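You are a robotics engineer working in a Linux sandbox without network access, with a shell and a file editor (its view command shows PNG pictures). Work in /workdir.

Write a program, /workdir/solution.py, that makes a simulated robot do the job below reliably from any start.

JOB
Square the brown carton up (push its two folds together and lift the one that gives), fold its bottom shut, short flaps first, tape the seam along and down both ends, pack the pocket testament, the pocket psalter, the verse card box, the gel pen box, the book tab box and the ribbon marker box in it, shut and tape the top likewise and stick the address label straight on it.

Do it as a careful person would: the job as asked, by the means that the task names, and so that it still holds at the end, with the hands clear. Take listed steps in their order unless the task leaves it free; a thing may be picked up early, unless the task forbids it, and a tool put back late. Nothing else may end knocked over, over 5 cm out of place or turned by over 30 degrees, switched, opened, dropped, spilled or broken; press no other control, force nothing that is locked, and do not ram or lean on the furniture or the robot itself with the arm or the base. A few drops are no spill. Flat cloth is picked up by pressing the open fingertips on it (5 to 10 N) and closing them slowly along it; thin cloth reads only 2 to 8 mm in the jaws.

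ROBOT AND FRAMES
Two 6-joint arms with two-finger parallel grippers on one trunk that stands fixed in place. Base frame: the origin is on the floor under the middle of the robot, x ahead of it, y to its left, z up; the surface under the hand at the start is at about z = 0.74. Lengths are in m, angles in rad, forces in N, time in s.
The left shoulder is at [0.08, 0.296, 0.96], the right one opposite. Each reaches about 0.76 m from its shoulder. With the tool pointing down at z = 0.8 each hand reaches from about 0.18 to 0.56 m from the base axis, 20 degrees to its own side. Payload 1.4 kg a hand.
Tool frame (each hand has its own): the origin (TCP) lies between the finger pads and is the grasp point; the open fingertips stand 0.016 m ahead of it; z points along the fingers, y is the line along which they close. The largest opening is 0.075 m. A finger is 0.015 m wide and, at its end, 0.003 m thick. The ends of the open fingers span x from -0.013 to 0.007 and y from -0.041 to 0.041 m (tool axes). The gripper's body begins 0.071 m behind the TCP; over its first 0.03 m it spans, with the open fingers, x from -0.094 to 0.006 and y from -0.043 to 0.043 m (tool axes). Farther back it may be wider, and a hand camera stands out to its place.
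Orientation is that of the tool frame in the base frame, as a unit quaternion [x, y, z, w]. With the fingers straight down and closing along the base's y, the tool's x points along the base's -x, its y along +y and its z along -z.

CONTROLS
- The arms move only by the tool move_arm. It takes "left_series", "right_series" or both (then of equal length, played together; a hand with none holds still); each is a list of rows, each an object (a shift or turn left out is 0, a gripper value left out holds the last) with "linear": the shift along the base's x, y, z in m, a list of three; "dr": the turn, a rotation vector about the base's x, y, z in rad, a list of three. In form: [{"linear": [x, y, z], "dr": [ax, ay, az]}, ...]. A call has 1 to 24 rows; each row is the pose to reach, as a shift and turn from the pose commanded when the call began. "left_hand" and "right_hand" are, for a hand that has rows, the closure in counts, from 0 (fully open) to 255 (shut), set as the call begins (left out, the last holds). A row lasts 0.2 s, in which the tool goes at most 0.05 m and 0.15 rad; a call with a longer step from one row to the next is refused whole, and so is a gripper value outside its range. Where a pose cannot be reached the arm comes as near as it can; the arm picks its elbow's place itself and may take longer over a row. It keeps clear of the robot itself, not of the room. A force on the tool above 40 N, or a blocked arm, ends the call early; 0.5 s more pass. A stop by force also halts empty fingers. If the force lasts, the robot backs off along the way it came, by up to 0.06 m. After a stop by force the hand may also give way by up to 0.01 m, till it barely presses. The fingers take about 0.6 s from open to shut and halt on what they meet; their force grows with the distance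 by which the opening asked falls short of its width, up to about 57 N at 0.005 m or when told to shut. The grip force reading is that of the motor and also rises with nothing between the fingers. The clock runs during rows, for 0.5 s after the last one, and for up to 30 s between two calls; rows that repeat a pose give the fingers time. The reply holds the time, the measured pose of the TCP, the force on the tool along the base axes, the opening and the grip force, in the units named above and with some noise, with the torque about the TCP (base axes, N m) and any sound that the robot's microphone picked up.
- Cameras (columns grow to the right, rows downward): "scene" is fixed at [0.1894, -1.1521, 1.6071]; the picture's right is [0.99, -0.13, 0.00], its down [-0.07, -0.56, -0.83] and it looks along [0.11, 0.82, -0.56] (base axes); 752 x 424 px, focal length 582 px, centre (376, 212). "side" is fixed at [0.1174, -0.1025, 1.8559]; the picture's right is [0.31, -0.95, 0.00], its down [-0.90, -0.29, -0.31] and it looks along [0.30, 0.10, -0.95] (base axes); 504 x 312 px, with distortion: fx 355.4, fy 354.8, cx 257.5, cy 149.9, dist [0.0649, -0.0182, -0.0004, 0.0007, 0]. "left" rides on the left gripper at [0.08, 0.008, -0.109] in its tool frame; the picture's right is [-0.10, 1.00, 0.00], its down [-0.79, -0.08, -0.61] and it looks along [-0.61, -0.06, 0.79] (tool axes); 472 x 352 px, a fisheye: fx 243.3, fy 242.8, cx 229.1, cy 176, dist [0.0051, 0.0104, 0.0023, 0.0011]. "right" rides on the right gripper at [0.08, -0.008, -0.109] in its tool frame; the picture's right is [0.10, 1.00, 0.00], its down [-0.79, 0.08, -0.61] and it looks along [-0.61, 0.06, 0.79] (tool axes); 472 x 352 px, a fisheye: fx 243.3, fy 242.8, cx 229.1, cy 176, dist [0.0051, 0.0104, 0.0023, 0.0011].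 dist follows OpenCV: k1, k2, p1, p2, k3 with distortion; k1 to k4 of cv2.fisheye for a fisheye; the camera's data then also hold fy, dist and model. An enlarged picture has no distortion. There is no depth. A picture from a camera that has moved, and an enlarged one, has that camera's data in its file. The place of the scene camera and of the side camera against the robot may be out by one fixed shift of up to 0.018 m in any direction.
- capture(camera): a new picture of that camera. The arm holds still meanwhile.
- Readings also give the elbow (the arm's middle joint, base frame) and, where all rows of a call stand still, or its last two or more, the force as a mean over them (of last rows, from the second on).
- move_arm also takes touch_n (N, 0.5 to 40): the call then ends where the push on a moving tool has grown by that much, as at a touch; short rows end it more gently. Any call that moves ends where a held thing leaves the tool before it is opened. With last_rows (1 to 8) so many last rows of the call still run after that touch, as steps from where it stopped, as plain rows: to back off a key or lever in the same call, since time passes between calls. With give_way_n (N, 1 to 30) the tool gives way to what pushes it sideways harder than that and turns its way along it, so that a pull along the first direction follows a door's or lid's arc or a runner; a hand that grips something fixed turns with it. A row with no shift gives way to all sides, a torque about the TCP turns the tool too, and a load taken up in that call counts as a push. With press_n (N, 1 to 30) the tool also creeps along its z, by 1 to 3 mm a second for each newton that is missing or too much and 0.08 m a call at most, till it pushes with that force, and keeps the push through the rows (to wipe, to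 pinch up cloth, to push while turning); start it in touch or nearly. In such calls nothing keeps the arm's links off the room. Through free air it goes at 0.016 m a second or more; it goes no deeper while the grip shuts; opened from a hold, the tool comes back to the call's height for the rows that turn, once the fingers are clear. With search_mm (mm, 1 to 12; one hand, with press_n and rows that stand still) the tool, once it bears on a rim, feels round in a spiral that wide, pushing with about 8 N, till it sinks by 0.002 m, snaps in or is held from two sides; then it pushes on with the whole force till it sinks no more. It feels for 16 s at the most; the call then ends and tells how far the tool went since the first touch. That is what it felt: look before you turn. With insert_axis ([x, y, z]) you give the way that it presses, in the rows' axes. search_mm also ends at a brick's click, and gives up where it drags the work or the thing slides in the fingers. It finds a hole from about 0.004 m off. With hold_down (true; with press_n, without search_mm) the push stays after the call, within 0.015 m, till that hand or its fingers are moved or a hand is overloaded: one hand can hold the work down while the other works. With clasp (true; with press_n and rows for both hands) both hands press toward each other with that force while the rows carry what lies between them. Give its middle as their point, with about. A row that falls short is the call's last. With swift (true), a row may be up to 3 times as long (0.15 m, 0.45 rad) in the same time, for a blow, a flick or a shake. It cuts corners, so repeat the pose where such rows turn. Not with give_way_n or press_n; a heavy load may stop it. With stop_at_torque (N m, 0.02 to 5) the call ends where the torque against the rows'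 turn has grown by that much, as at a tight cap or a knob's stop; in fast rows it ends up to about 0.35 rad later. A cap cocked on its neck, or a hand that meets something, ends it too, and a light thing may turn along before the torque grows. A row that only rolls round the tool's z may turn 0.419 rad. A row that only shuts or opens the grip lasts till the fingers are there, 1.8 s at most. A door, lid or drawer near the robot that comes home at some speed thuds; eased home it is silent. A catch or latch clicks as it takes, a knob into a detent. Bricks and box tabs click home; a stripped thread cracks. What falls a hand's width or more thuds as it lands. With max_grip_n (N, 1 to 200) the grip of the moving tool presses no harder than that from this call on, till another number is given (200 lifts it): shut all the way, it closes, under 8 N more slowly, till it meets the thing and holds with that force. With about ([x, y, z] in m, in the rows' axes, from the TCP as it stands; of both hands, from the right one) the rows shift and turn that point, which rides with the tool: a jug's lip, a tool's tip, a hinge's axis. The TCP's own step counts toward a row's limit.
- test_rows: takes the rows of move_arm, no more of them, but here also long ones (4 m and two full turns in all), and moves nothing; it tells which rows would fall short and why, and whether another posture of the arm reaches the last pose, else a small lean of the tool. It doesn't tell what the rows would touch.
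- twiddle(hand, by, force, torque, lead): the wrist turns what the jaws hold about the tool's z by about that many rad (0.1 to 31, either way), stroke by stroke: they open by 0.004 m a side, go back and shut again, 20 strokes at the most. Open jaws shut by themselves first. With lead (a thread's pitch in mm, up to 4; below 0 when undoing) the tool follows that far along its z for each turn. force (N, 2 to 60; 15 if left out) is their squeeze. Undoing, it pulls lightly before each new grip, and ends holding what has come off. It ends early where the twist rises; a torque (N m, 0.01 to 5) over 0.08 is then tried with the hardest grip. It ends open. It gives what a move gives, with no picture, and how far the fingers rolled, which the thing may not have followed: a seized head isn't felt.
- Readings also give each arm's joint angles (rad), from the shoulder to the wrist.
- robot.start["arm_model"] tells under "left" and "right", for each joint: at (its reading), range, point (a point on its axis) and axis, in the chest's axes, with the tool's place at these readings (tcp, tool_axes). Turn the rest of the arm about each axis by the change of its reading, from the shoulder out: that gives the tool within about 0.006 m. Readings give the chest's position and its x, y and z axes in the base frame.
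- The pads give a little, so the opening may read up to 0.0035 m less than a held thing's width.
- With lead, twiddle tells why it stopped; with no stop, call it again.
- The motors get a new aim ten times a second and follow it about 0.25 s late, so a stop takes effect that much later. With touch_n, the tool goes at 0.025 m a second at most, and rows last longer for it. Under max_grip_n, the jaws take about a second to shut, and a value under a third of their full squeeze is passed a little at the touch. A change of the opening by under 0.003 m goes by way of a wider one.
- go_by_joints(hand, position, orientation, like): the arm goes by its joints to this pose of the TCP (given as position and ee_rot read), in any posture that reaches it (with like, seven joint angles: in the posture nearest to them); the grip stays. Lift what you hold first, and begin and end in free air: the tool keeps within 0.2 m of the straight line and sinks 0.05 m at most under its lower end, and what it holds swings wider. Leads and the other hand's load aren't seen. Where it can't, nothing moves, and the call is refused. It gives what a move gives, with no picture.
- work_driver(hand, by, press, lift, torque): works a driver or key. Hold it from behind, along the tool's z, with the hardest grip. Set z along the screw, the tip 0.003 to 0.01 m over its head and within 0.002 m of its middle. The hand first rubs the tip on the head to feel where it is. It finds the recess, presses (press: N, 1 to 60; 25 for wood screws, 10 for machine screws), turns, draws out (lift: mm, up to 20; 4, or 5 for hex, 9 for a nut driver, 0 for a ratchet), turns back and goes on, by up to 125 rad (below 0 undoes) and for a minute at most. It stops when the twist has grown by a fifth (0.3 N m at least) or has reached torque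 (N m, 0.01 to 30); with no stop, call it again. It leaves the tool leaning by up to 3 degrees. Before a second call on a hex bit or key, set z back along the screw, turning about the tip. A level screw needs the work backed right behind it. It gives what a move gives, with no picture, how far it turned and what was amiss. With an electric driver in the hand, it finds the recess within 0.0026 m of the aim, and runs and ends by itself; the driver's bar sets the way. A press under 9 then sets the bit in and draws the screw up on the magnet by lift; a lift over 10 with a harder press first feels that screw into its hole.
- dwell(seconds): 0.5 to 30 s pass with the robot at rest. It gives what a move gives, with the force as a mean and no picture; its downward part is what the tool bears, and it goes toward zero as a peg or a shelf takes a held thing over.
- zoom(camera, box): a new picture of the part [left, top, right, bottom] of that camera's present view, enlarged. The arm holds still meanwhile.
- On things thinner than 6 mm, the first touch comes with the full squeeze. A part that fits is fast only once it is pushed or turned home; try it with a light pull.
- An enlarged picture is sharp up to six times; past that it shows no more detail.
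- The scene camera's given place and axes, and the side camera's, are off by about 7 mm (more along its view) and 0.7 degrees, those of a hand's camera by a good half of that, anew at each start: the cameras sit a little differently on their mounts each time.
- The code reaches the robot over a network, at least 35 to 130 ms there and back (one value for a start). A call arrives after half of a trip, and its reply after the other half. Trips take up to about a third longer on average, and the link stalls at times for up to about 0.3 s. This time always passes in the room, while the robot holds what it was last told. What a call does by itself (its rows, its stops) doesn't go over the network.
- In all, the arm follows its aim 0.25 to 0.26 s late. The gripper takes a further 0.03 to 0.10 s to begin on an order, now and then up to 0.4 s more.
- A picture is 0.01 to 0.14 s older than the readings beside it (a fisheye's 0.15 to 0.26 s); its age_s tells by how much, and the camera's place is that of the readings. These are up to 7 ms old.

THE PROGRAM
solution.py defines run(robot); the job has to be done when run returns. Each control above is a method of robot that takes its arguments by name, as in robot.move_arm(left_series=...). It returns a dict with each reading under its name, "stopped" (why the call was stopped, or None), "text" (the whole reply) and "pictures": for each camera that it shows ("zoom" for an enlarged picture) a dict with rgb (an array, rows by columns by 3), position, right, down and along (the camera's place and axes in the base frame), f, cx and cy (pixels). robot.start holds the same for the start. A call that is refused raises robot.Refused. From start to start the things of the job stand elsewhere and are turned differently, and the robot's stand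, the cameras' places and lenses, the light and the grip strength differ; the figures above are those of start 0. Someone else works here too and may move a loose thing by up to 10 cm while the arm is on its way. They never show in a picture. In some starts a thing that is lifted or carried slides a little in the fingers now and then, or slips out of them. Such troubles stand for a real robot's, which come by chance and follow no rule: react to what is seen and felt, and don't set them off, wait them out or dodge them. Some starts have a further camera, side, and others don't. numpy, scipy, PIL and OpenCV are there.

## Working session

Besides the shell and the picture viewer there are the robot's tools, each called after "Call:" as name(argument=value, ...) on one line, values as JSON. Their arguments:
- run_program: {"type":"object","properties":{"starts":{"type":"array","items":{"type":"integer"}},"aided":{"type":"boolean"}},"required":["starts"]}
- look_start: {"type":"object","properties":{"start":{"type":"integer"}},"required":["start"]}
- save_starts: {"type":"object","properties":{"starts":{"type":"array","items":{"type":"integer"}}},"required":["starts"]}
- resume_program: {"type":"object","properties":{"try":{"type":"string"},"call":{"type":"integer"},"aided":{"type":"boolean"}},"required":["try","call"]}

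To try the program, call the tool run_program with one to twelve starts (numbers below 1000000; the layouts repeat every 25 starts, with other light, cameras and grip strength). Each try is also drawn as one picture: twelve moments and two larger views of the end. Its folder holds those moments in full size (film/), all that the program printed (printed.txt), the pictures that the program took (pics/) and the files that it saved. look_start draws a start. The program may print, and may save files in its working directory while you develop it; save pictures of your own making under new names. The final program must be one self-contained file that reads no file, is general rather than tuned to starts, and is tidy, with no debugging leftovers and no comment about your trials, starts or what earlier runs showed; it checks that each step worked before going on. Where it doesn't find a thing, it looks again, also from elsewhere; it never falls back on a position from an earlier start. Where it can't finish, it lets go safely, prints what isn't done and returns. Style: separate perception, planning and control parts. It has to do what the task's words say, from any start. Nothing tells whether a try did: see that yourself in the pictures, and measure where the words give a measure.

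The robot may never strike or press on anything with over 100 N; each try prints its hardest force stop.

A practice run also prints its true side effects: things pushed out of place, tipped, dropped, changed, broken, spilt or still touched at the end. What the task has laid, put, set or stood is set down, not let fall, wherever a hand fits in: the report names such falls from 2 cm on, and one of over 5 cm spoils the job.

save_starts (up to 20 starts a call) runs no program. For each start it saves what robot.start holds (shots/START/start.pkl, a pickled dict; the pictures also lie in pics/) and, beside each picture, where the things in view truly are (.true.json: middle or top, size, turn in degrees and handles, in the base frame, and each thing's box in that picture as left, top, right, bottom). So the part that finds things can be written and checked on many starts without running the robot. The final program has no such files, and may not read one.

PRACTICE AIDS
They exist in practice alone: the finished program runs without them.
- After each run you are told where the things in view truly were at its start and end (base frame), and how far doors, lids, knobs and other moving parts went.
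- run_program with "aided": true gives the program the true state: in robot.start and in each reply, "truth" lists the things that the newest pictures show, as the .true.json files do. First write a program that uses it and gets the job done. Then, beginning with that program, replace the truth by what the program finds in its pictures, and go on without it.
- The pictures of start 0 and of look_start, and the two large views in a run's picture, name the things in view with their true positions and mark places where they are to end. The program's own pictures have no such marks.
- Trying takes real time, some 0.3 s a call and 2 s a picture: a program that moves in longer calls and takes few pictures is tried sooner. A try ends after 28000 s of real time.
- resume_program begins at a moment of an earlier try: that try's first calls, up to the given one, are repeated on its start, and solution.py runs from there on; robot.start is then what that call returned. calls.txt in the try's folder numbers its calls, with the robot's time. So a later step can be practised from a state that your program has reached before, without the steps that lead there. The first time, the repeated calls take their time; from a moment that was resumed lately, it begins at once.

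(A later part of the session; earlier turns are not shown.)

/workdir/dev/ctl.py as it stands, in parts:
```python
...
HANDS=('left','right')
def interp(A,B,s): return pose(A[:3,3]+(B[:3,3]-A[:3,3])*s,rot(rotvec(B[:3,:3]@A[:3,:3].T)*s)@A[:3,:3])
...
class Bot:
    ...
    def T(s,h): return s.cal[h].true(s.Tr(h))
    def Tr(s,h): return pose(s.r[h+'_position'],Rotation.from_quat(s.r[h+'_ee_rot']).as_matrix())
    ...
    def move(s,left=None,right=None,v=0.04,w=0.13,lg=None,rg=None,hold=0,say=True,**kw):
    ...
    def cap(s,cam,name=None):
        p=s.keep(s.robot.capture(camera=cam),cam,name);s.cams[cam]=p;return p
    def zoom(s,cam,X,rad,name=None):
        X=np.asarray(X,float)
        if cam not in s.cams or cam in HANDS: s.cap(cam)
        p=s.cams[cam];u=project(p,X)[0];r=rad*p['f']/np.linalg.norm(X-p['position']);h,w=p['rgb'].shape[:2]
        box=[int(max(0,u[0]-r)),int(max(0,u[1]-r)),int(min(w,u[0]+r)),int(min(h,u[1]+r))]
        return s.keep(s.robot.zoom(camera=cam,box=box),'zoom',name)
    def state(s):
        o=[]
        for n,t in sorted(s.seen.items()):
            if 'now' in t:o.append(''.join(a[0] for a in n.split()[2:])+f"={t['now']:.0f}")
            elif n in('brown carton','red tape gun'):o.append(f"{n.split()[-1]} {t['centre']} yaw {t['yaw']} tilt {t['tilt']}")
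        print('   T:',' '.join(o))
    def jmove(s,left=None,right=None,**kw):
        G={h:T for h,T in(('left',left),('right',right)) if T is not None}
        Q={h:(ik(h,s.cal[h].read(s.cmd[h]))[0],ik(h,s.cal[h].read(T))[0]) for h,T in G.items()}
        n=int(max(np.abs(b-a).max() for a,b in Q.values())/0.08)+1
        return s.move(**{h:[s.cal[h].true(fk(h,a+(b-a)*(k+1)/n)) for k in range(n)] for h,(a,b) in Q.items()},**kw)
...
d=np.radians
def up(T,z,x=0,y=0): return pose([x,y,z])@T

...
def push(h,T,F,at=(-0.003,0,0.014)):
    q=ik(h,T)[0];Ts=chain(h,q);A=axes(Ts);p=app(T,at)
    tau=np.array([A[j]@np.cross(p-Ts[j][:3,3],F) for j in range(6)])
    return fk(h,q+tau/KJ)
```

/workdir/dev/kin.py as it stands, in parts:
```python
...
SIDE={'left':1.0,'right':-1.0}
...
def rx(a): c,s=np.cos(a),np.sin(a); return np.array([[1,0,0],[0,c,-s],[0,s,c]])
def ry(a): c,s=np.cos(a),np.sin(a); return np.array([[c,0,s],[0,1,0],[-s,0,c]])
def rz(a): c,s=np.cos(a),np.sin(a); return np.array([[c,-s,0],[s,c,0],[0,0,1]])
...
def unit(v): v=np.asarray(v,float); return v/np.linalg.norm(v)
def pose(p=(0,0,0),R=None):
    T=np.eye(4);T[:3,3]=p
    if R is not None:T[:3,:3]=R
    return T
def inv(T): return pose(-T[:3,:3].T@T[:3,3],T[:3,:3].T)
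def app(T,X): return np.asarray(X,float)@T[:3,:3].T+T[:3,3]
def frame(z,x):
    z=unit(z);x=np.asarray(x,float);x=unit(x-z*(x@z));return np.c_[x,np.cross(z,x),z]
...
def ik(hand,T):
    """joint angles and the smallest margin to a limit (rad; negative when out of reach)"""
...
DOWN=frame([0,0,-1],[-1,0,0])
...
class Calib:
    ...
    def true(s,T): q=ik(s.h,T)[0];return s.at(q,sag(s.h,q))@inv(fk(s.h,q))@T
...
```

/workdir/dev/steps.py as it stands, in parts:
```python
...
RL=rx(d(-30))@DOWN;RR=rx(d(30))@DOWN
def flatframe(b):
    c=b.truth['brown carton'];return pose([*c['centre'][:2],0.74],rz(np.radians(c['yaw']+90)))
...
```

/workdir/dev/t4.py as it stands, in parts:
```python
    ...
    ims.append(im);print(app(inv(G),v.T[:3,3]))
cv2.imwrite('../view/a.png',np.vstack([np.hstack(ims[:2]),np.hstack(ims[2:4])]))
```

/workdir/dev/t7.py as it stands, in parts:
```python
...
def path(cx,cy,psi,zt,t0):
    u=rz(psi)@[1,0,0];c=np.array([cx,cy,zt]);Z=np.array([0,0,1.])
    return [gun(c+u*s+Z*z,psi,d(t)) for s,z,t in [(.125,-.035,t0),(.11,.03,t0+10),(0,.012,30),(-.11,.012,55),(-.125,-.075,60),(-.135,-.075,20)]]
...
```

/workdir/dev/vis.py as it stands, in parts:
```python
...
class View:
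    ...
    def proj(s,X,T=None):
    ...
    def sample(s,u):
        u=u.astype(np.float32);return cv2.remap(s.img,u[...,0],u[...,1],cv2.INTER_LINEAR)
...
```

Call:
run_program(starts=[10], aided=true)

```text
start 10: the program ran to its end; ended at 43 s after 27 calls; force stops 0; side effects: none; picture: runs/018_start10/film.png
truly, at the start (base frame, m): brown carton middle [0.387, -0.009, 0.742], turned -100.0 degrees; pocket testament middle [0.304, 0.186, 0.752], turned -78.0 degrees; brown carton inside top [0.343, -0.001, 0.818], turned -100.0 degrees; pocket psalter middle [0.255, 0.299, 0.749], turned 80.0 degrees; verse card box middle [0.423, 0.167, 0.752], turned -91.0 degrees; gel pen box middle [0.547, 0.259, 0.751], turned -179.0 degrees; book tab box middle [0.431, 0.303, 0.75], turned -149.0 degrees; ribbon marker box middle [0.648, 0.311, 0.75], turned -68.0 degrees; address label middle [0.446, -0.493, 0.815], turned -92.0 degrees; brown carton back bottom flap middle [0.274, -0.142, 0.751], turned to 0.0 degrees (shut 90.0, open 0.0); brown carton front bottom flap middle [0.3, 0.006, 0.742], turned to 0.0 degrees (shut 90.0, open 0.0); brown carton left bottom flap middle [0.309, 0.04, 0.748], turned to 0.0 degrees (shut 90.0, open 0.0); brown carton right bottom flap middle [0.272, -0.177, 0.744], turned to -0.0 degrees (shut 90.0, open 0.0); brown carton back wall middle [0.362, -0.157, 0.751], turned to 178.0 degrees (shut 90.0, open 0.0); brown carton left wall middle [0.393, 0.026, 0.748], turned to 2.0 degrees (shut 90.0, open 0.0); brown carton right wall middle [0.356, -0.192, 0.744], turned to 2.0 degrees (shut 90.0, open 0.0)
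truly, at the end (base frame, m): brown carton middle [0.383, -0.062, 0.742], turned -93.0 degrees; pocket testament middle [0.304, 0.186, 0.752], turned -78.0 degrees; brown carton inside top [0.338, -0.06, 0.819], turned -93.0 degrees; pocket psalter middle [0.255, 0.299, 0.749], turned 80.0 degrees; verse card box middle [0.423, 0.167, 0.752], turned -91.0 degrees; gel pen box middle [0.547, 0.259, 0.751], turned -179.0 degrees; book tab box middle [0.431, 0.303, 0.75], turned -149.0 degrees; ribbon marker box middle [0.648, 0.311, 0.75], turned -68.0 degrees; address label middle [0.446, -0.493, 0.815], turned -92.0 degrees; brown carton back wall middle [0.376, -0.212, 0.751], turned to 178.0 degrees (shut 90.0, open 0.0); brown carton right wall middle [0.374, -0.247, 0.744], turned to 2.0 degrees (shut 90.0, open 0.0); brown carton back top flap middle [0.464, -0.216, 0.751], turned to 0.3 degrees (shut 90.0, open 0.0); brown carton back bottom flap middle [0.287, -0.208, 0.751], turned to 0.1 degrees (shut 90.0, open 0.0); brown carton right bottom flap middle [0.289, -0.243, 0.744], turned to 0.1 degrees (shut 90.0, open 0.0); red tape gun middle [0.428, -0.389, 0.769], turned 2.0 degrees; brown carton front top flap middle [0.471, -0.066, 0.742], turned to -0.1 degrees (shut 90.0, open 0.0)
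truly, parts that move: brown carton back bottom flap turns from 90 (shut) to 0 (open) degrees: 0 at the start, 0 to 0.1 on the way, 0.1 at the end; brown carton front bottom flap turns from 90 (shut) to 0 (open) degrees: 0 at the start, 0 to 0 on the way, -0 at the end; brown carton left bottom flap turns from 90 (shut) to 0 (open) degrees: 0 at the start, 0 to 0.1 on the way, 0.1 at the end; brown carton right bottom flap turns from 90 (shut) to 0 (open) degrees: -0 at the start, -0 to 0.1 on the way, 0.1 at the end; brown carton back wall turns from 90 (shut) to 0 (open) degrees: 178 at the start, 178 to 178 on the way, 178 at the end; brown carton left wall turns from 90 (shut) to 0 (open) degrees: 2 at the start, 2 to 2 on the way, 2 at the end; brown carton right wall turns from 90 (shut) to 0 (open) degrees: 2 at the start, 2 to 2 on the way, 2 at the end; brown carton left top flap turns from 90 (shut) to 0 (open) degrees: 0 at the start, 0 to 0.1 on the way, 0.1 at the end
#3 t=5.3 l p=[0.4057 0.1155 0.755 ] e=[-0.2  0.3  3.6] er=[-0.1  0.3 -0.1] F=[-4.2  4.   8.4] w=0.0002
#3 t=5.3 r p=[ 0.3398 -0.28    0.7581] e=[3.9 1.9 6.7] er=[ 1.7 -1.5  0.2] F=[-7.3 -1.8 21.7] w=0.0002
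-0.0003440864286158229 0.003141299940388369
[-0.     -0.2663  0.0081]
[-0.0014 -0.2558  0.0086]
6 [0.0001 0.1049 0.0075] [-0.0028 -0.2429  0.0409] 0.34942216716455093 [ 0.6 -0.6 -2.6] 2.0
9 [-0.0002  0.0983  0.012 ] [-0.0029 -0.2363  0.0455] 0.33630004560940635 [ 1.9 -0.7 -2.1] 2.0
12 [0.0022 0.0901 0.018 ] [-0.0013 -0.231   0.0498] 0.32270070550154445 [-2.6  0.8  0.9] 2.0
15 [0.0004 0.0828 0.0222] [-0.0032 -0.2246  0.0539] 0.30912497526116295 [-0.3 -1.1  0.4] 2.0
18 [0.0015 0.0764 0.0283] [-0.0043 -0.2191  0.0578] 0.2969513926024666 [ 1.1 -1.3 -0.5] 2.0
21 [-0.0005  0.072   0.032 ] [-0.0052 -0.2138  0.0621] 0.28733863857753156 [ 0.8 -0.8  1. ] 2.0
24 [-0.0005  0.0652  0.0375] [-0.0057 -0.2093  0.0662] 0.2760342544881076 [-3.   1.3  0.7] 2.0
27 [-0.0031  0.0628  0.0415] [-0.0054 -0.203   0.0711] 0.26747416085126485 [ 1.4 -0.6  0.3] 2.0
30 [-0.0016  0.0533  0.0491] [-0.0063 -0.1979  0.075 ] 0.25259656676368253 [-0.1 -0.5 -0.1] 2.0
#22 t=31.7 l p=[0.3878 0.0663 0.7615] e=[-0.8 -0.1  1. ] er=[-0.3  0.5 -0.2] F=[-1.9  1.1  2. ] w=0.0002
#22 t=31.7 r p=[ 0.3832 -0.1471  0.9052] e=[-0.2  0.2  1. ] er=[ 0.6  0.1 -0. ] F=[-4.6 -1.7 -1. ] w=0.0002
   T: carton [0.383, -0.062, 0.742] yaw -93.0 tilt 0 btf=0 bw=178 fbf=-0 ftf=-0 lbf=0 ltf=0 lw=2
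#23 t=32.7 r p=[ 0.3816 -0.1523  0.8988] e=[-0.5  0.5  1.4] er=[ 0.3 -0.  -0.3] F=[ 1.5 -0.1  1.7] w=0.0002
   T: carton [0.383, -0.062, 0.742] yaw -93.0 tilt 0 bbf=0 btf=0 bw=178 ftf=-0 lw=2 rtf=-0 rw=2
#25 t=39.5 r p=[ 0.3798 -0.0527  0.8537] e=[-2.5 -0.7  1. ] er=[0.4 0.1 0.1] F=[-5.9 -3.8  0.6] w=0.0002
   T: carton [0.383, -0.062, 0.742] yaw -93.0 tilt 0 bbf=0 bw=178 fbf=-0 ftf=-0 lbf=0 ltf=0 lw=2
#26 t=42.0 r p=[ 0.3863 -0.1626  0.9178] e=[ 0.7 -1.6 -0.6] er=[-0.2 -0.1 -0.3] F=[-1.8  0.8  0.9] w=0.0002
   T: carton [0.383, -0.062, 0.742] yaw -93.0 tilt 0 bbf=0 btf=0 bw=178 lw=2 rbf=0 rtf=-0 rw=2
   T: carton [0.383, -0.062, 0.742] yaw -93.0 tilt 0 bbf=0 btf=0 bw=178 rbf=0 rtf=-0 rw=2 gun [0.428, -0.389, 0.769] yaw 2.0 tilt 0
```

```bash
cd /workdir && tools/v 2 400
```

```text
(no output)
```

View /workdir/view/a.png

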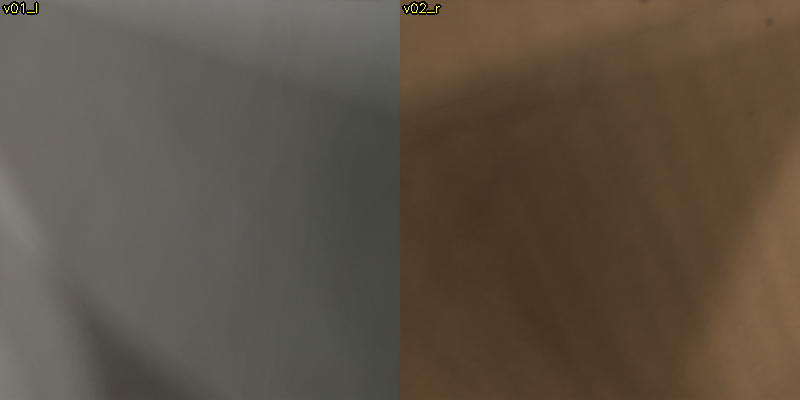

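```bash
cd /workdir
cat > solution.py <<'E'
import sys; sys.path.insert(0,'/workdir/dev')
from steps import *
def run(robot):
    b=Bot(robot,10)
    out=[]
    L=pose([0.36,0.06,0.93],rx(d(-60))@ry(d(-0))@DOWN@rz(d(90)))
    b.jmove(left=L)
    for R,g in ((DOWN,255),(rz(d(90))@DOWN,255),(rz(d(90))@DOWN,0)):
        b.jmove(right=pose([0.36,-0.15,0.93],R),rg=g,hold=2)
        out.append((b.cap('left','f'),b.Tr('left'),b.Tr('right')))
        out.append((b.zoom('left',app(b.T('right'),[-0.02,0,-0.09]),0.16,'m'),b.Tr('left'),b.Tr('right')))
        out.append((b.zoom('left',app(b.T('right'),[0,0,0]),0.045,'t'),b.Tr('left'),b.Tr('right')))
    pickle.dump(out,open('hand.pkl','wb'))
E
python3 -c "
import sys;sys.path.insert(0,'dev')
from ctl import *
for s in (90,-90):
  L=pose([0.36,0.06,0.93],rx(d(-60))@DOWN@rz(d(s)));print(np.degrees(ik('left',L)[0]),app(L,[.08,0,-.109]),L[:3,:3]@[-.61,0,.79])
"
```

```text
[-21.4681   7.5681  31.5298  18.5314  53.7013  51.8138] [0.36   0.1944 0.9152] [ 0.     -0.9892  0.1333]
[ -13.8527   16.3334   39.7841   11.3587   57.2285 -116.2525] [0.36   0.1144 1.0538] [ 0.     -0.3792 -0.9233]
```

```bash
cd /workdir && sed -i 's/L=pose(\[0.36,0.06,0.93\]/L=pose([0.36,0.0,0.94]/; s/pose(\[0.36,-0.15,0.93\],R)/pose([0.36,-0.17,0.91],R)/' solution.py
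```

```text
(no output)
```

Call:
run_program(starts=[10], aided=true)

```text
start 10: the program ran to its end; ended at 13 s after 19 calls; force stops 0; side effects: none; picture: runs/019_start10/film.png
truly, at the start (base frame, m): brown carton middle [0.387, -0.009, 0.742], turned -100.0 degrees; pocket testament middle [0.304, 0.186, 0.752], turned -78.0 degrees; brown carton inside top [0.343, -0.001, 0.818], turned -100.0 degrees; pocket psalter middle [0.255, 0.299, 0.749], turned 80.0 degrees; verse card box middle [0.423, 0.167, 0.752], turned -91.0 degrees; gel pen box middle [0.547, 0.259, 0.751], turned -179.0 degrees; book tab box middle [0.431, 0.303, 0.75], turned -149.0 degrees; ribbon marker box middle [0.648, 0.311, 0.75], turned -68.0 degrees; address label middle [0.446, -0.493, 0.815], turned -92.0 degrees; brown carton back bottom flap middle [0.274, -0.142, 0.751], turned to 0.0 degrees (shut 90.0, open 0.0); brown carton front bottom flap middle [0.3, 0.006, 0.742], turned to 0.0 degrees (shut 90.0, open 0.0); brown carton left bottom flap middle [0.309, 0.04, 0.748], turned to 0.0 degrees (shut 90.0, open 0.0); brown carton right bottom flap middle [0.272, -0.177, 0.744], turned to -0.0 degrees (shut 90.0, open 0.0); brown carton back wall middle [0.362, -0.157, 0.751], turned to 178.0 degrees (shut 90.0, open 0.0); brown carton left wall middle [0.393, 0.026, 0.748], turned to 2.0 degrees (shut 90.0, open 0.0); brown carton right wall middle [0.356, -0.192, 0.744], turned to 2.0 degrees (shut 90.0, open 0.0)
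truly, at the end (base frame, m): brown carton middle [0.387, -0.009, 0.742], turned -100.0 degrees; pocket testament middle [0.304, 0.186, 0.752], turned -78.0 degrees; brown carton inside top [0.343, -0.001, 0.818], turned -100.0 degrees; pocket psalter middle [0.255, 0.299, 0.749], turned 80.0 degrees; verse card box middle [0.423, 0.167, 0.752], turned -91.0 degrees; gel pen box middle [0.547, 0.259, 0.751], turned -179.0 degrees; book tab box middle [0.431, 0.303, 0.75], turned -149.0 degrees; ribbon marker box middle [0.648, 0.311, 0.75], turned -68.0 degrees; address label middle [0.446, -0.493, 0.815], turned -92.0 degrees; brown carton back wall middle [0.362, -0.157, 0.751], turned to 178.0 degrees (shut 90.0, open 0.0); brown carton right wall middle [0.356, -0.192, 0.744], turned to 2.0 degrees (shut 90.0, open 0.0); brown carton back bottom flap middle [0.274, -0.142, 0.751], turned to 0.0 degrees (shut 90.0, open 0.0); brown carton back top flap middle [0.45, -0.172, 0.751], turned to 0.0 degrees (shut 90.0, open 0.0); brown carton right bottom flap middle [0.272, -0.177, 0.744], turned to -0.0 degrees (shut 90.0, open 0.0); brown carton right top flap middle [0.44, -0.206, 0.744], turned to -0.0 degrees (shut 90.0, open 0.0); brown carton left wall middle [0.393, 0.026, 0.748], turned to 2.0 degrees (shut 90.0, open 0.0)
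truly, parts that move: brown carton back bottom flap turns from 90 (shut) to 0 (open) degrees: 0 at the start, 0 to 0 on the way, 0 at the end; brown carton front bottom flap turns from 90 (shut) to 0 (open) degrees: 0 at the start, 0 to 0 on the way, 0 at the end; brown carton left bottom flap turns from 90 (shut) to 0 (open) degrees: 0 at the start, 0 to 0 on the way, 0 at the end; brown carton right bottom flap turns from 90 (shut) to 0 (open) degrees: -0 at the start, -0 to -0 on the way, -0 at the end; brown carton back wall turns from 90 (shut) to 0 (open) degrees: 178 at the start, 178 to 178 on the way, 178 at the end; brown carton left wall turns from 90 (shut) to 0 (open) degrees: 2 at the start, 2 to 2 on the way, 2 at the end; brown carton right wall turns from 90 (shut) to 0 (open) degrees: 2 at the start, 2 to 2 on the way, 2 at the end; brown carton left top flap turns from 90 (shut) to 0 (open) degrees: 0 at the start, 0 to 0 on the way, 0 at the end
#1 t=3.8 l p=[0.363  0.0018 0.9383] e=[ 3.1  1.8 -1.6] er=[ 0.4 -0.   1. ] F=[3.4 2.8 2.1] w=0.0751
#2 t=6.0 r p=[ 0.3566 -0.172   0.911 ] e=[-3.1 -1.9  0.9] er=[-0.3 -0.3 -0.3] F=[-2.5 -1.2  1.1] w=0.0
#8 t=10.9 r p=[ 0.3584 -0.1702  0.9092] e=[-1.4 -0.1 -0.9] er=[-0.1  0.4 -0.3] F=[-1.6 -2.  -1.8] w=0.0
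#14 t=12.8 r p=[ 0.3581 -0.1702  0.9095] e=[-1.7 -0.1 -0.6] er=[-0.   0.2 -0.2] F=[-2.1 -2.5 -0.5] w=0.0752
```

```bash
cd /workdir && tools/v 3 480
```

```text
(no output)
```

View /workdir/view/a.png

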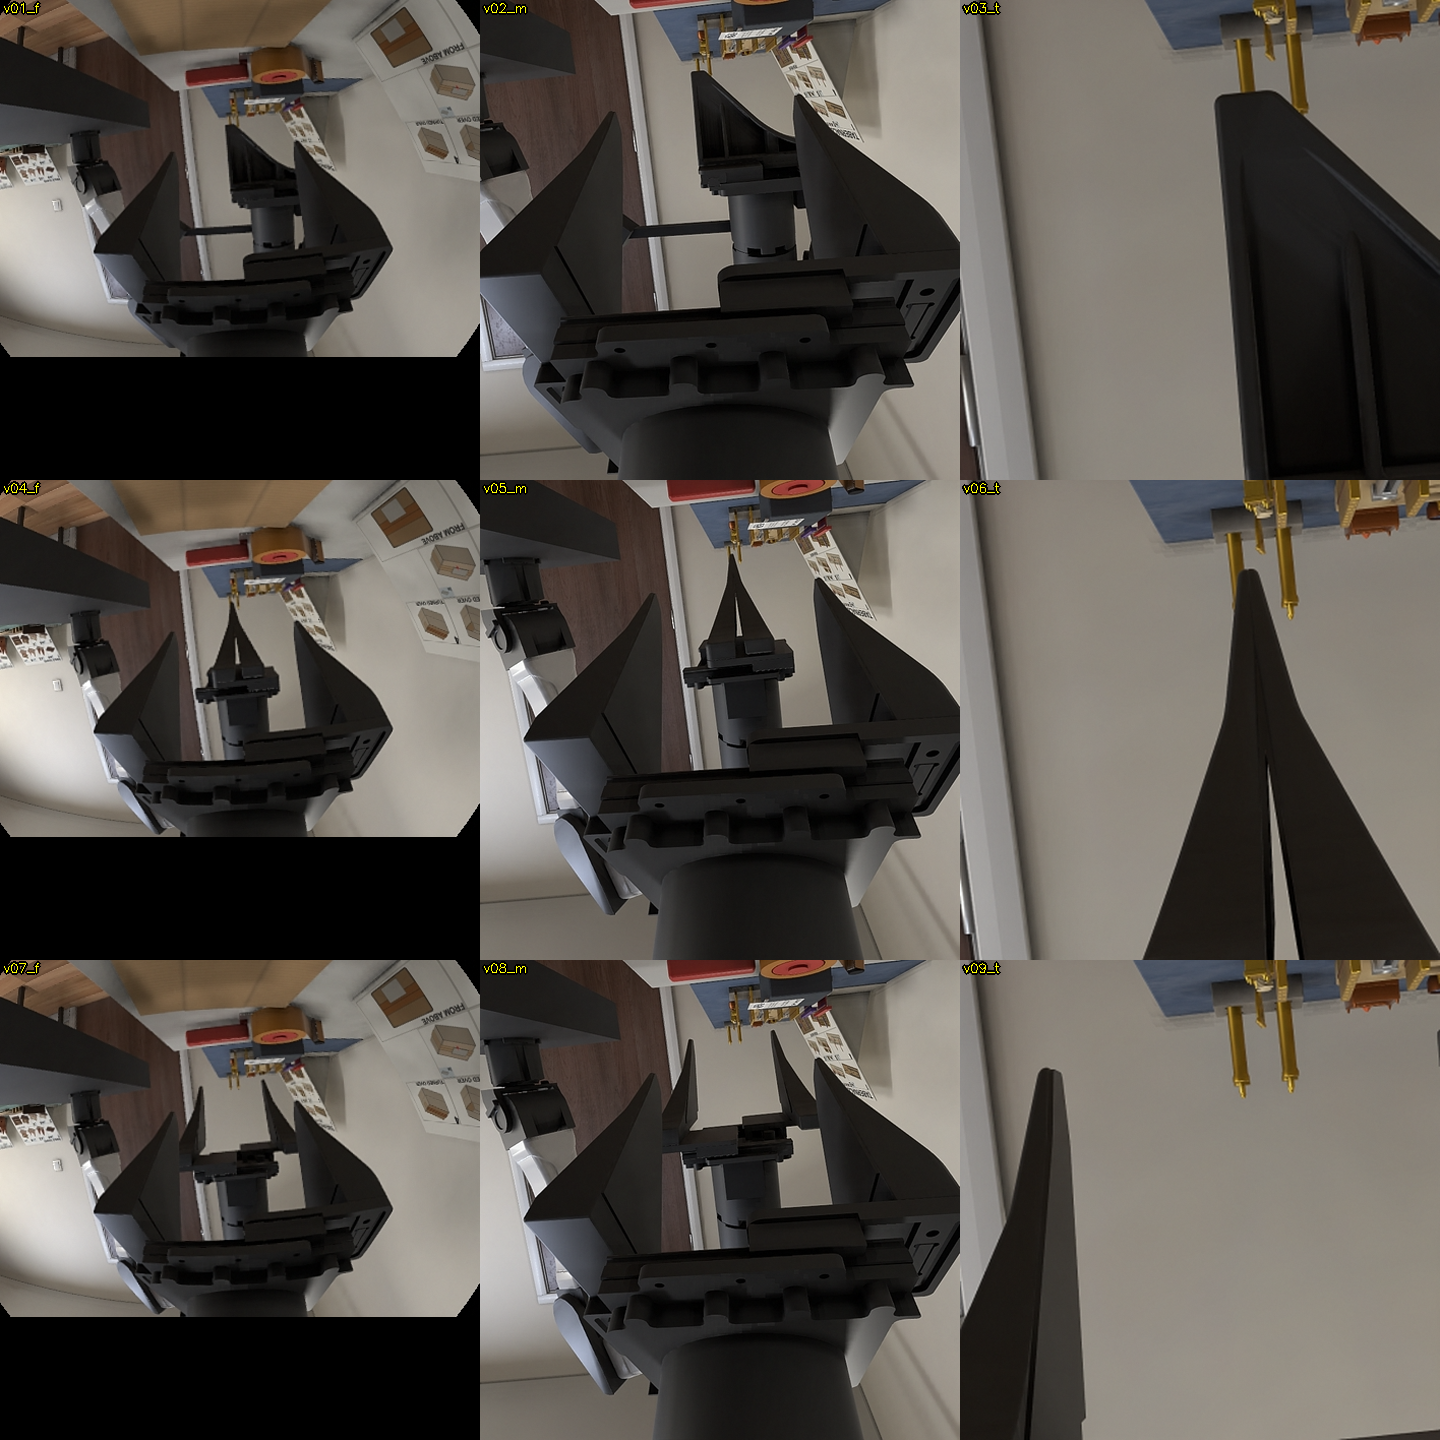

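```bash
cd /workdir && cat > dev/t9.py <<'E'
from ctl import *
from vis import *
D=pickle.load(open('../runs/019_start10/hand.pkl','rb'))
cal={h:Calib(h,x) for h,x in pickle.load(open('cal10.pkl','rb')).items()}
def rect(i,axis,off,a0,a1,z0,z1,px,grid):
    p,Tl,Tr=D[i];v=View(p);v.T=cal['left'].true(Tl)@inv(Tl)@v.T0@cal['left'].mount
    T=cal['right'].true(Tr)
    a,z=np.meshgrid(np.arange(a0,a1,px),np.arange(z0,z1,px));P=np.zeros(a.shape+(3,));P[...,axis]=a;P[...,1-axis]=off;P[...,2]=z
    im=v.sample(v.proj(app(T,P.reshape(-1,3))).reshape(a.shape+(2,)))
    im=(255*(im/255)**.55).astype(np.uint8)[...,::-1].copy()
    for g in np.arange(np.ceil(a0/grid),a1/grid)*grid:
        x=int((g-a0)/px);im[::3,x]=(0,0,255);cv2.putText(im,f'{g*1000:.0f}',(x+2,12),0,.4,(0,255,255))
    for g in np.arange(np.ceil(z0/grid),z1/grid)*grid:
        y=int((g-z0)/px);im[y,::3]=(0,0,255);cv2.putText(im,f'{g*1000:.0f}',(2,y-2),0,.4,(0,255,255))
    return im
ims=[rect(1,0,0,-.14,.11,-.22,.03,.0005,.02),rect(2,0,0,-.05,.0125,-.035,.0275,.000125,.01),rect(5,1,-0.003,-.031,.0315,-.035,.0275,.000125,.01),rect(4,1,-.044,-.125,.125,-.22,.03,.0005,.02),rect(7,1,-.044,-.125,.125,-.22,.03,.0005,.02)]
ims=[cv2.resize(i,(500,500)) for i in ims]
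cv2.imwrite('../view/a.png',np.vstack([np.hstack(ims[:3]),np.hstack(ims[3:]+[ims[0]*0])]))
E
cd dev && python3 t9.py
```

```text
(no output)
```

View /workdir/view/a.png

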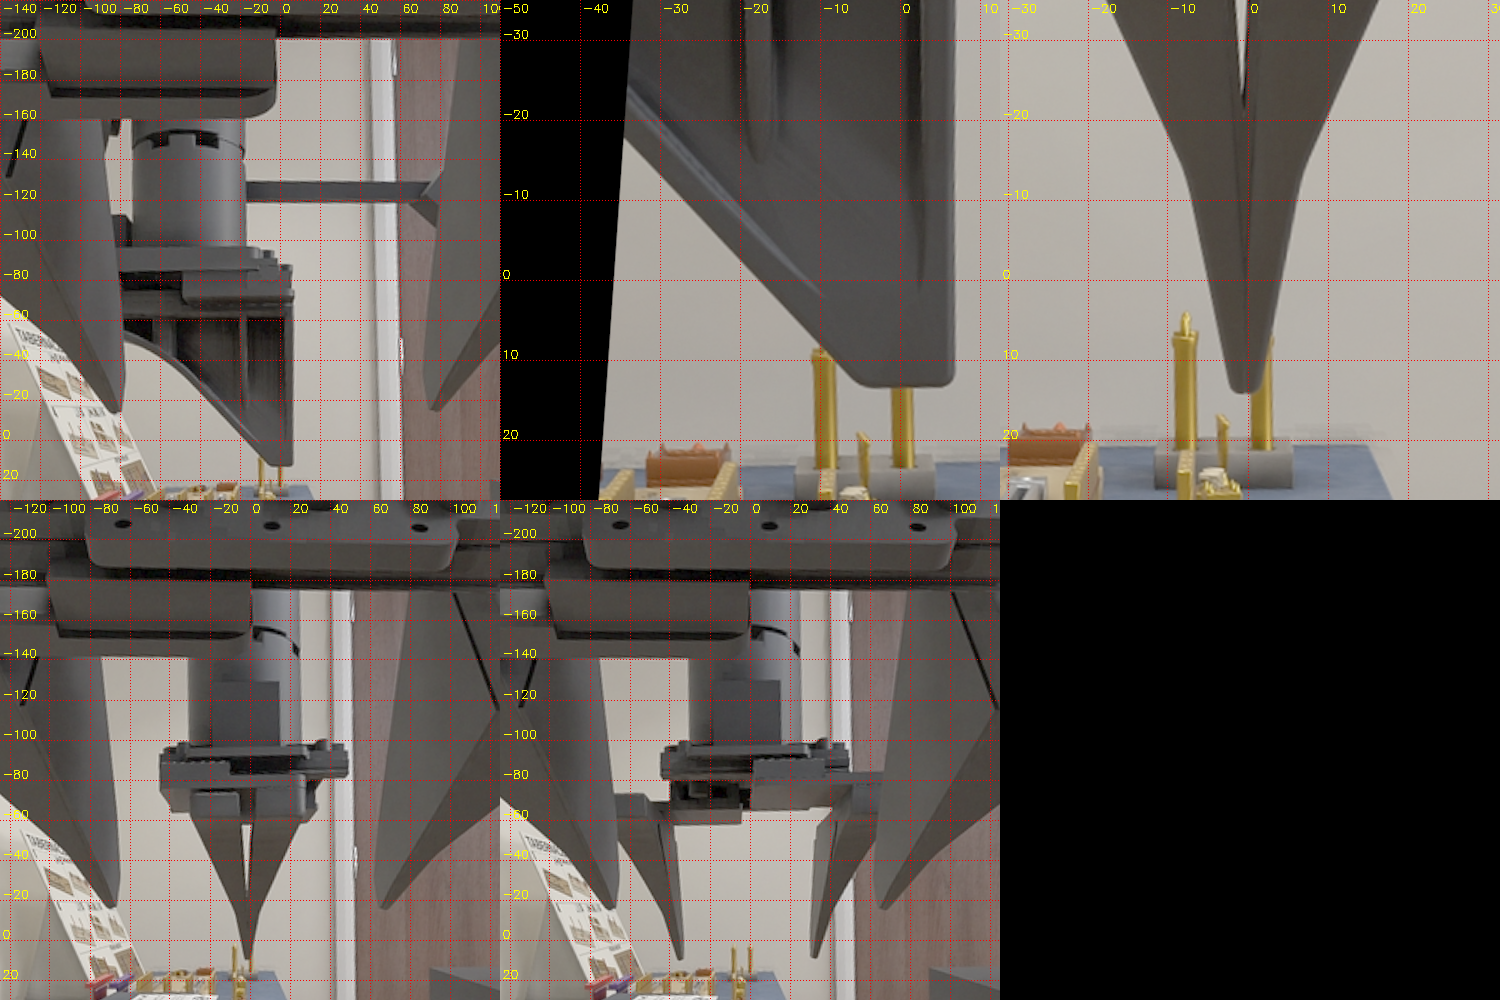

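```bash
cd /workdir
cat > solution.py <<'E'
import sys; sys.path.insert(0,'/workdir/dev')
from steps import *
def run(robot):
    S=10 if robot.start['truth'][0]['centre'][1]==-0.009 else 4
    b=Bot(robot,S)
    C0=flatframe(b)
    for tl,g in ((30,0),(40,0),(30,3),(30,5),(20,5),(45,0),(30,7),(30,0)):
        C=flatframe(b);RL=rx(d(-tl))@DOWN
        def tipl(y,z): return C@pose([0,y,z],RL)@pose([0,g/2000+.002,-0.015])
        def tipr(y,z,t=0): return C@pose([0,y,z],rx(d(t))@DOWN)@pose([0,-.003,-0.015])
        e=(0.004+g/1000)*np.sin(d(tl))
        b.move(left=tipl(.125,.03),right=tipr(-.275,.03),lg=255-g*3.4,rg=255,say=False,hold=2)
        b.move(left=tipl(.114,.012),right=tipr(-.272,.005),v=0.02,say=False)
        b.move(left=tipl(.114,e-.003),v=0.004,hold=1,say=False);e0=b.T('left')[2,3]-b.cmd['left'][2,3]
        b.move(right=tipr(-.253,.005),v=0.005,hold=1,say=False)
        def hold(z,F):
            u=unit([0,.37,-z-.005]);Fw=C[:3,:3]@u*F
            return dict(left=push('left',tipl(.114,e-.002),-Fw),right=push('right',tipr(-.256,.005+z,-5),Fw))
        b.move(**hold(0,6),v=0.008,say=False)
        o=[]
        for F in range(10,31,2):
            b.move(**hold(0.01,F),v=0.01,w=0.05,say=False)
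            a=b.seen['brown carton left wall']['now'];o.append((F,round(b.T('left')[2,3]*1000-740,1),b.seen['brown carton']['tilt']))
            if a>2.6:break
        print(tl,g,'e0',round(e0*1000,1),'F',F,'a',a,o[0],o[-1],b.seen['brown carton']['centre'])
        b.move(**hold(0,0),v=0.015,say=False)
        b.move(left=tipl(.114,.004),right=tipr(-.275,.006),v=0.01,say=False)
        b.move(left=tipl(.109,.004),v=0.01,say=False)
E
```

```text
(no output)
```

Call:
run_program(starts=[10,4], aided=true)

```text
start 10: the program ran to its end; ended at 138 s after 130 calls; force stops 0; side effects: kit carton is still touched; picture: runs/020_start10/film.png
truly, at the start (base frame, m): brown carton middle [0.387, -0.009, 0.742], turned -100.0 degrees; pocket testament middle [0.304, 0.186, 0.752], turned -78.0 degrees; brown carton inside top [0.343, -0.001, 0.818], turned -100.0 degrees; pocket psalter middle [0.255, 0.299, 0.749], turned 80.0 degrees; verse card box middle [0.423, 0.167, 0.752], turned -91.0 degrees; gel pen box middle [0.547, 0.259, 0.751], turned -179.0 degrees; book tab box middle [0.431, 0.303, 0.75], turned -149.0 degrees; ribbon marker box middle [0.648, 0.311, 0.75], turned -68.0 degrees; address label middle [0.446, -0.493, 0.815], turned -92.0 degrees; brown carton back bottom flap middle [0.274, -0.142, 0.751], turned to 0.0 degrees (shut 90.0, open 0.0); brown carton front bottom flap middle [0.3, 0.006, 0.742], turned to 0.0 degrees (shut 90.0, open 0.0); brown carton left bottom flap middle [0.309, 0.04, 0.748], turned to 0.0 degrees (shut 90.0, open 0.0); brown carton right bottom flap middle [0.272, -0.177, 0.744], turned to -0.0 degrees (shut 90.0, open 0.0); brown carton back wall middle [0.362, -0.157, 0.751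], turned to 178.0 degrees (shut 90.0, open 0.0); brown carton left wall middle [0.393, 0.026, 0.748], turned to 2.0 degrees (shut 90.0, open 0.0); brown carton right wall middle [0.356, -0.192, 0.744], turned to 2.0 degrees (shut 90.0, open 0.0)
truly, at the end (base frame, m): brown carton middle [0.406, 0.026, 0.742], turned -95.0 degrees; pocket testament middle [0.304, 0.186, 0.752], turned -78.0 degrees; brown carton inside top [0.361, 0.03, 0.818], turned -95.0 degrees; pocket psalter middle [0.255, 0.299, 0.749], turned 80.0 degrees; verse card box middle [0.428, 0.187, 0.752], turned -97.0 degrees; gel pen box middle [0.547, 0.259, 0.751], turned -179.0 degrees; book tab box middle [0.431, 0.303, 0.75], turned -149.0 degrees; ribbon marker box middle [0.648, 0.311, 0.75], turned -68.0 degrees; address label middle [0.446, -0.493, 0.815], turned -92.0 degrees; brown carton left wall middle [0.409, 0.061, 0.748], turned to 2.0 degrees (shut 90.0, open 0.0); brown carton right wall middle [0.388, -0.159, 0.744], turned to 2.0 degrees (shut 90.0, open 0.0); brown carton left bottom flap middle [0.324, 0.069, 0.748], turned to -0.3 degrees (shut 90.0, open 0.0); red tape gun middle [0.426, -0.351, 0.769], turned 0.0 degrees; brown carton left top flap middle [0.494, 0.052, 0.748], turned to 0.0 degrees (shut 90.0, open 0.0); brown carton right bottom flap middle [0.303, -0.151, 0.745], turned to 0.3 degrees (shut 90.0, open 0.0); brown carton right top flap middle [0.473, -0.167, 0.744], turned to -0.0 degrees (shut 90.0, open 0.0)
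truly, parts that move: brown carton back bottom flap turns from 90 (shut) to 0 (open) degrees: 0 at the start, 0 to 0 on the way, 0 at the end; brown carton front bottom flap turns from 90 (shut) to 0 (open) degrees: 0 at the start, 0 to 0.6 on the way, 0.6 at the end; brown carton left bottom flap turns from 90 (shut) to 0 (open) degrees: 0 at the start, -0.3 to 0 on the way, -0.3 at the end; brown carton right bottom flap turns from 90 (shut) to 0 (open) degrees: -0 at the start, -0 to 0.6 on the way, 0.3 at the end; brown carton back wall turns from 90 (shut) to 0 (open) degrees: 178 at the start, 170.7 to 178 on the way, 178 at the end; brown carton left wall turns from 90 (shut) to 0 (open) degrees: 2 at the start, 2 to 9.3 on the way, 2 at the end; brown carton right wall turns from 90 (shut) to 0 (open) degrees: 2 at the start, 2 to 9.3 on the way, 2 at the end; brown carton left top flap turns from 90 (shut) to 0 (open) degrees: 0 at the start, 0 to 0 on the way, 0 at the end
30 0 e0 4.4 F 20 a 7.4 (10, np.float64(16.6), 2) (20, np.float64(17.7), 0) [0.393, -0.006, 0.742]
40 0 e0 4.4 F 16 a 7.4 (10, np.float64(15.6), 2) (16, np.float64(16.1), 0) [0.392, -0.005, 0.742]
30 3 e0 5.2 F 26 a 9.3 (10, np.float64(17.8), 2) (26, np.float64(19.8), 0) [0.396, -0.002, 0.742]
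30 5 e0 4.3 F 26 a 8.6 (10, np.float64(18.5), 2) (26, np.float64(19.7), 0) [0.4, 0.0, 0.742]
20 5 e0 4.7 F 30 a 9.1 (10, np.float64(18.7), 2) (30, np.float64(24.5), 1) [0.407, 0.003, 0.744]
45 0 e0 9.9 F 30 a 2.0 (10, np.float64(23.0), 0) (30, np.float64(51.5), 0) [0.401, 0.025, 0.742]
30 7 e0 8.5 F 30 a 2.0 (10, np.float64(23.1), 2) (30, np.float64(25.8), 3) [0.409, 0.03, 0.747]
30 0 e0 4.5 F 18 a 7.4 (10, np.float64(16.8), 2) (18, np.float64(17.7), 0) [0.409, 0.027, 0.742]

start 4: the program ran to its end; ended at 140 s after 125 calls; force stops 0; side effects: none; picture: runs/020_start4/film.png
truly, at the start (base frame, m): brown carton middle [0.387, 0.07, 0.742], turned -90.0 degrees; pocket testament middle [0.297, 0.255, 0.752], turned -87.0 degrees; brown carton inside top [0.342, 0.07, 0.818], turned -90.0 degrees; pocket psalter middle [0.25, 0.361, 0.749], turned -111.0 degrees; verse card box middle [0.409, 0.355, 0.752], turned -36.0 degrees; gel pen box middle [0.519, 0.295, 0.751], turned 179.0 degrees; book tab box middle [0.69, 0.284, 0.75], turned 89.0 degrees; ribbon marker box middle [0.592, 0.285, 0.75], turned -178.0 degrees; address label middle [0.335, -0.425, 0.815], turned -90.0 degrees; brown carton back bottom flap middle [0.298, -0.08, 0.751], turned to 0.0 degrees (shut 90.0, open 0.0); brown carton right bottom flap middle [0.302, -0.115, 0.744], turned to -0.0 degrees (shut 90.0, open 0.0); brown carton front bottom flap middle [0.298, 0.07, 0.742], turned to 0.0 degrees (shut 90.0, open 0.0); brown carton back wall middle [0.387, -0.08, 0.751], turned to 178.0 degrees (shut 90.0, open 0.0); brown carton left bottom flap middle [0.302, 0.105, 0.748], turned to 0.0 degrees (shut 90.0, open 0.0); brown carton right wall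 middle [0.387, -0.115, 0.744], turned to 2.0 degrees (shut 90.0, open 0.0); brown carton left wall middle [0.387, 0.105, 0.748], turned to 2.0 degrees (shut 90.0, open 0.0)
truly, at the end (base frame, m): brown carton middle [0.398, 0.097, 0.742], turned -89.0 degrees; pocket testament middle [0.297, 0.255, 0.752], turned -87.0 degrees; brown carton inside top [0.354, 0.096, 0.818], turned -89.0 degrees; pocket psalter middle [0.25, 0.361, 0.749], turned -111.0 degrees; verse card box middle [0.409, 0.355, 0.752], turned -36.0 degrees; gel pen box middle [0.519, 0.295, 0.751], turned 179.0 degrees; book tab box middle [0.69, 0.284, 0.75], turned 89.0 degrees; ribbon marker box middle [0.592, 0.285, 0.75], turned -178.0 degrees; address label middle [0.335, -0.425, 0.815], turned -90.0 degrees; brown carton left wall middle [0.398, 0.132, 0.748], turned to 2.0 degrees (shut 90.0, open 0.0); brown carton right wall middle [0.401, -0.088, 0.744], turned to 2.0 degrees (shut 90.0, open 0.0); red tape gun middle [0.426, -0.282, 0.769], turned 3.0 degrees; brown carton left bottom flap middle [0.313, 0.131, 0.748], turned to 0.0 degrees (shut 90.0, open 0.0); brown carton left top flap middle [0.483, 0.133, 0.748], turned to 0.0 degrees (shut 90.0, open 0.0); brown carton right bottom flap middle [0.316, -0.089, 0.744], turned to 0.0 degrees (shut 90.0, open 0.0); brown carton back wall middle [0.4, -0.053, 0.751], turned to 178.0 degrees (shut 90.0, open 0.0)
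truly, parts that move: brown carton back bottom flap turns from 90 (shut) to 0 (open) degrees: 0 at the start, 0 to 0 on the way, 0 at the end; brown carton right bottom flap turns from 90 (shut) to 0 (open) degrees: -0 at the start, -0 to 0.1 on the way, 0 at the end; brown carton front bottom flap turns from 90 (shut) to 0 (open) degrees: 0 at the start, 0 to 0 on the way, 0 at the end; brown carton back wall turns from 90 (shut) to 0 (open) degrees: 178 at the start, 171 to 178 on the way, 178 at the end; brown carton left bottom flap turns from 90 (shut) to 0 (open) degrees: 0 at the start, 0 to 0 on the way, 0 at the end; brown carton right wall turns from 90 (shut) to 0 (open) degrees: 2 at the start, 2 to 9 on the way, 2 at the end; brown carton left wall turns from 90 (shut) to 0 (open) degrees: 2 at the start, 2 to 9 on the way, 2 at the end; brown carton right top flap turns from 90 (shut) to 0 (open) degrees: -0 at the start, -0 to -0 on the way, -0 at the end
30 0 e0 4.3 F 20 a 8.4 (10, np.float64(16.1), 2) (20, np.float64(17.3), 0) [0.391, 0.076, 0.742]
40 0 e0 4.0 F 18 a 7.7 (10, np.float64(15.0), 1) (18, np.float64(15.1), 0) [0.391, 0.079, 0.742]
30 3 e0 4.7 F 26 a 9.0 (10, np.float64(17.4), 1) (26, np.float64(18.7), 0) [0.394, 0.083, 0.742]
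30 5 e0 4.0 F 26 a 7.4 (10, np.float64(17.3), 2) (26, np.float64(18.9), 0) [0.395, 0.088, 0.743]
20 5 e0 4.0 F 28 a 8.8 (10, np.float64(17.4), 2) (28, np.float64(20.0), 0) [0.399, 0.093, 0.742]
45 0 e0 3.5 F 18 a 8.0 (10, np.float64(13.8), 1) (18, np.float64(14.5), 0) [0.399, 0.096, 0.742]
30 7 e0 4.5 F 30 a 2.0 (10, np.float64(18.3), 2) (30, np.float64(20.0), 3) [0.403, 0.097, 0.748]
30 0 e0 3.8 F 20 a 8.8 (10, np.float64(16.3), 2) (20, np.float64(16.6), 0) [0.401, 0.102, 0.742]
```

```bash
cd /workdir
cat > dev/steps.py <<'E'
from ctl import *
RL=rx(d(-35))@DOWN
def flatframe(b):
    c=b.truth['brown carton'];return pose([*c['centre'][:2],0.74],rz(np.radians(c['yaw']+90)))
def tipl(C,y,z): return C@pose([0,y,z],RL)@pose([0,.002,-0.015])
def tipr(C,y,z,t=0,pit=0,deep=0): return C@pose([0,y,z],rx(d(t))@ry(d(-pit))@DOWN)@pose([0,-.003-deep*.18,-0.015+deep])
def square(b):
    C=b.mem['C']=flatframe(b)
    b.move(left=tipl(C,.125,.04),right=tipr(C,-.275,.05),lg=255,rg=255,say=False)
    b.move(left=tipl(C,.114,.012),right=tipr(C,-.272,.004),v=0.02,say=False)
    b.move(left=tipl(C,.114,-.001),v=0.004,hold=1,say=False)
    b.move(right=tipr(C,-.253,.004),v=0.005,hold=1,say=False)
    def hold(z,F):
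        u=unit([0,.37,-z-.005]);Fw=C[:3,:3]@u*F
        return dict(left=push('left',tipl(C,.114,0),-Fw),right=push('right',tipr(C,-.256,.004+z,-5),Fw))
    b.move(**hold(0,6),v=0.008,say=False)
    for F in (14,20,24,28,32):
        b.move(**hold(0.025,F),v=0.01,w=0.05,say=False)
        if b.seen['brown carton left wall']['now']>4:break
    print('crack',F)
def arc2(C,a,F,dz=0,down=0):
    tl=np.interp(a,[15,90,135],[-5,-15,-5]);pit=np.interp(a,[15,90],[0,12]);deep=np.interp(a,[15,90],[.004,.002]);a=d(a)
    Cc=np.array([0,-0.107-0.15*np.cos(a),0.003+0.15*np.sin(a)]);Fw=C[:3,:3]@unit(np.array([0,0.114,0.003])-Cc)*F
    return push('left',tipl(C,.114,dz),-Fw*[1,1,0]),push('right',tipr(C,Cc[1]-.002,Cc[2]+dz,tl,pit,deep),Fw-[0,0,down])
def square2(b):
    C=b.mem['C'];C1=pose([C[0,3],min(C[1,3]-0.04,0),0.74])
    P=[arc2(interp(C,C1,np.interp(a,[55,85],[0,1])),a,np.interp(a,[15,30,50],[18,12,5]),np.interp(a,[45,55,85,95],[0,.01,.01,0])) for a in np.arange(15,96,2.5)]
    b.move(left=[p[0] for p in P],right=[p[1] for p in P],v=0.012,hold=2);b.state()
    b.mem['C']=C=C1
    b.move(right=arc2(C,95,3,down=3)[1],hold=1)
    b.move(left=[up(b.cmd['left'],0.015,y=0.015),up(b.cmd['left'],0.12,y=0.16)],v=0.02,say=False);b.state()
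    b.move(right=[arc2(C,a,2,down=3)[1] for a in np.arange(95,138,3)],v=0.012,hold=2);b.state()
    b.move(right=[arc2(C,a,0,down=np.interp(a,[95,135],[-6,2]))[1] for a in np.arange(135,89,-5)],v=0.015);b.state()
    b.move(right=up(b.cmd['right'],0.02,y=-0.05),v=0.015,say=False);b.state()
def clasp(h,B,c,ph,g,flip,gap=0.113):
    s=SIDE[h];e=np.array([np.cos(ph),0,-np.sin(ph)]);n=np.array([0,-s,0.])
    z=n*np.cos(g)+e*np.sin(g);x=flip*(e*np.cos(g)-n*np.sin(g))
    return B@pose(np.array(c)-n*gap,frame(z,x))@pose([0.006 if flip>0 else -0.006,0,-0.015])
E
cat > solution.py <<'E'
import sys; sys.path.insert(0,'/workdir/dev')
from steps import *
def run(robot):
    b=Bot(robot,10)
    square(b);square2(b)
    C=flatframe(b)
    def look(n):
        b.zoom('scene',app(C,[0,0,0.13]),0.28,n);b.state()
    look('sq')
    if b.seen['brown carton right wall']['now']<80:return
    B=C@pose([0,0,0.078]);c=[0,0,0.03]
    par={'left':(25,35,-1),'right':(25,35,-1)}
    def hands(B,gap=0.113,F=0):
        return {h:push(h,clasp(h,B,c,d(par[h][0]),d(par[h][1]),par[h][2],gap),-SIDE[h]*F*B[:3,1]) for h in HANDS}
    b.jmove(**hands(up(B,0.05),0.16),lg=60,rg=60,say=False)
    b.move(**hands(B,0.125));look('pre')
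    b.move(**hands(B,F=6),v=0.006,hold=2);b.state()
    P=[hands(up(B,z)@pose(R=ry(d(t))),F=6) for t,z in ((0,.03),(15,.06),(30,.075),(45,.085),(60,.085),(75,.08),(90,.06))]
    b.move(**{h:[p[h] for p in P] for h in HANDS},v=0.015,w=0.08,hold=1);look('turned')
    B2=up(B,0.047)@pose(R=ry(d(90)))
    b.move(**hands(B2,F=6),v=0.004,hold=1);b.state()
    b.move(**hands(B2,0.14),v=0.01,hold=1,say=False);look('free')
E
```

```text
(no output)
```

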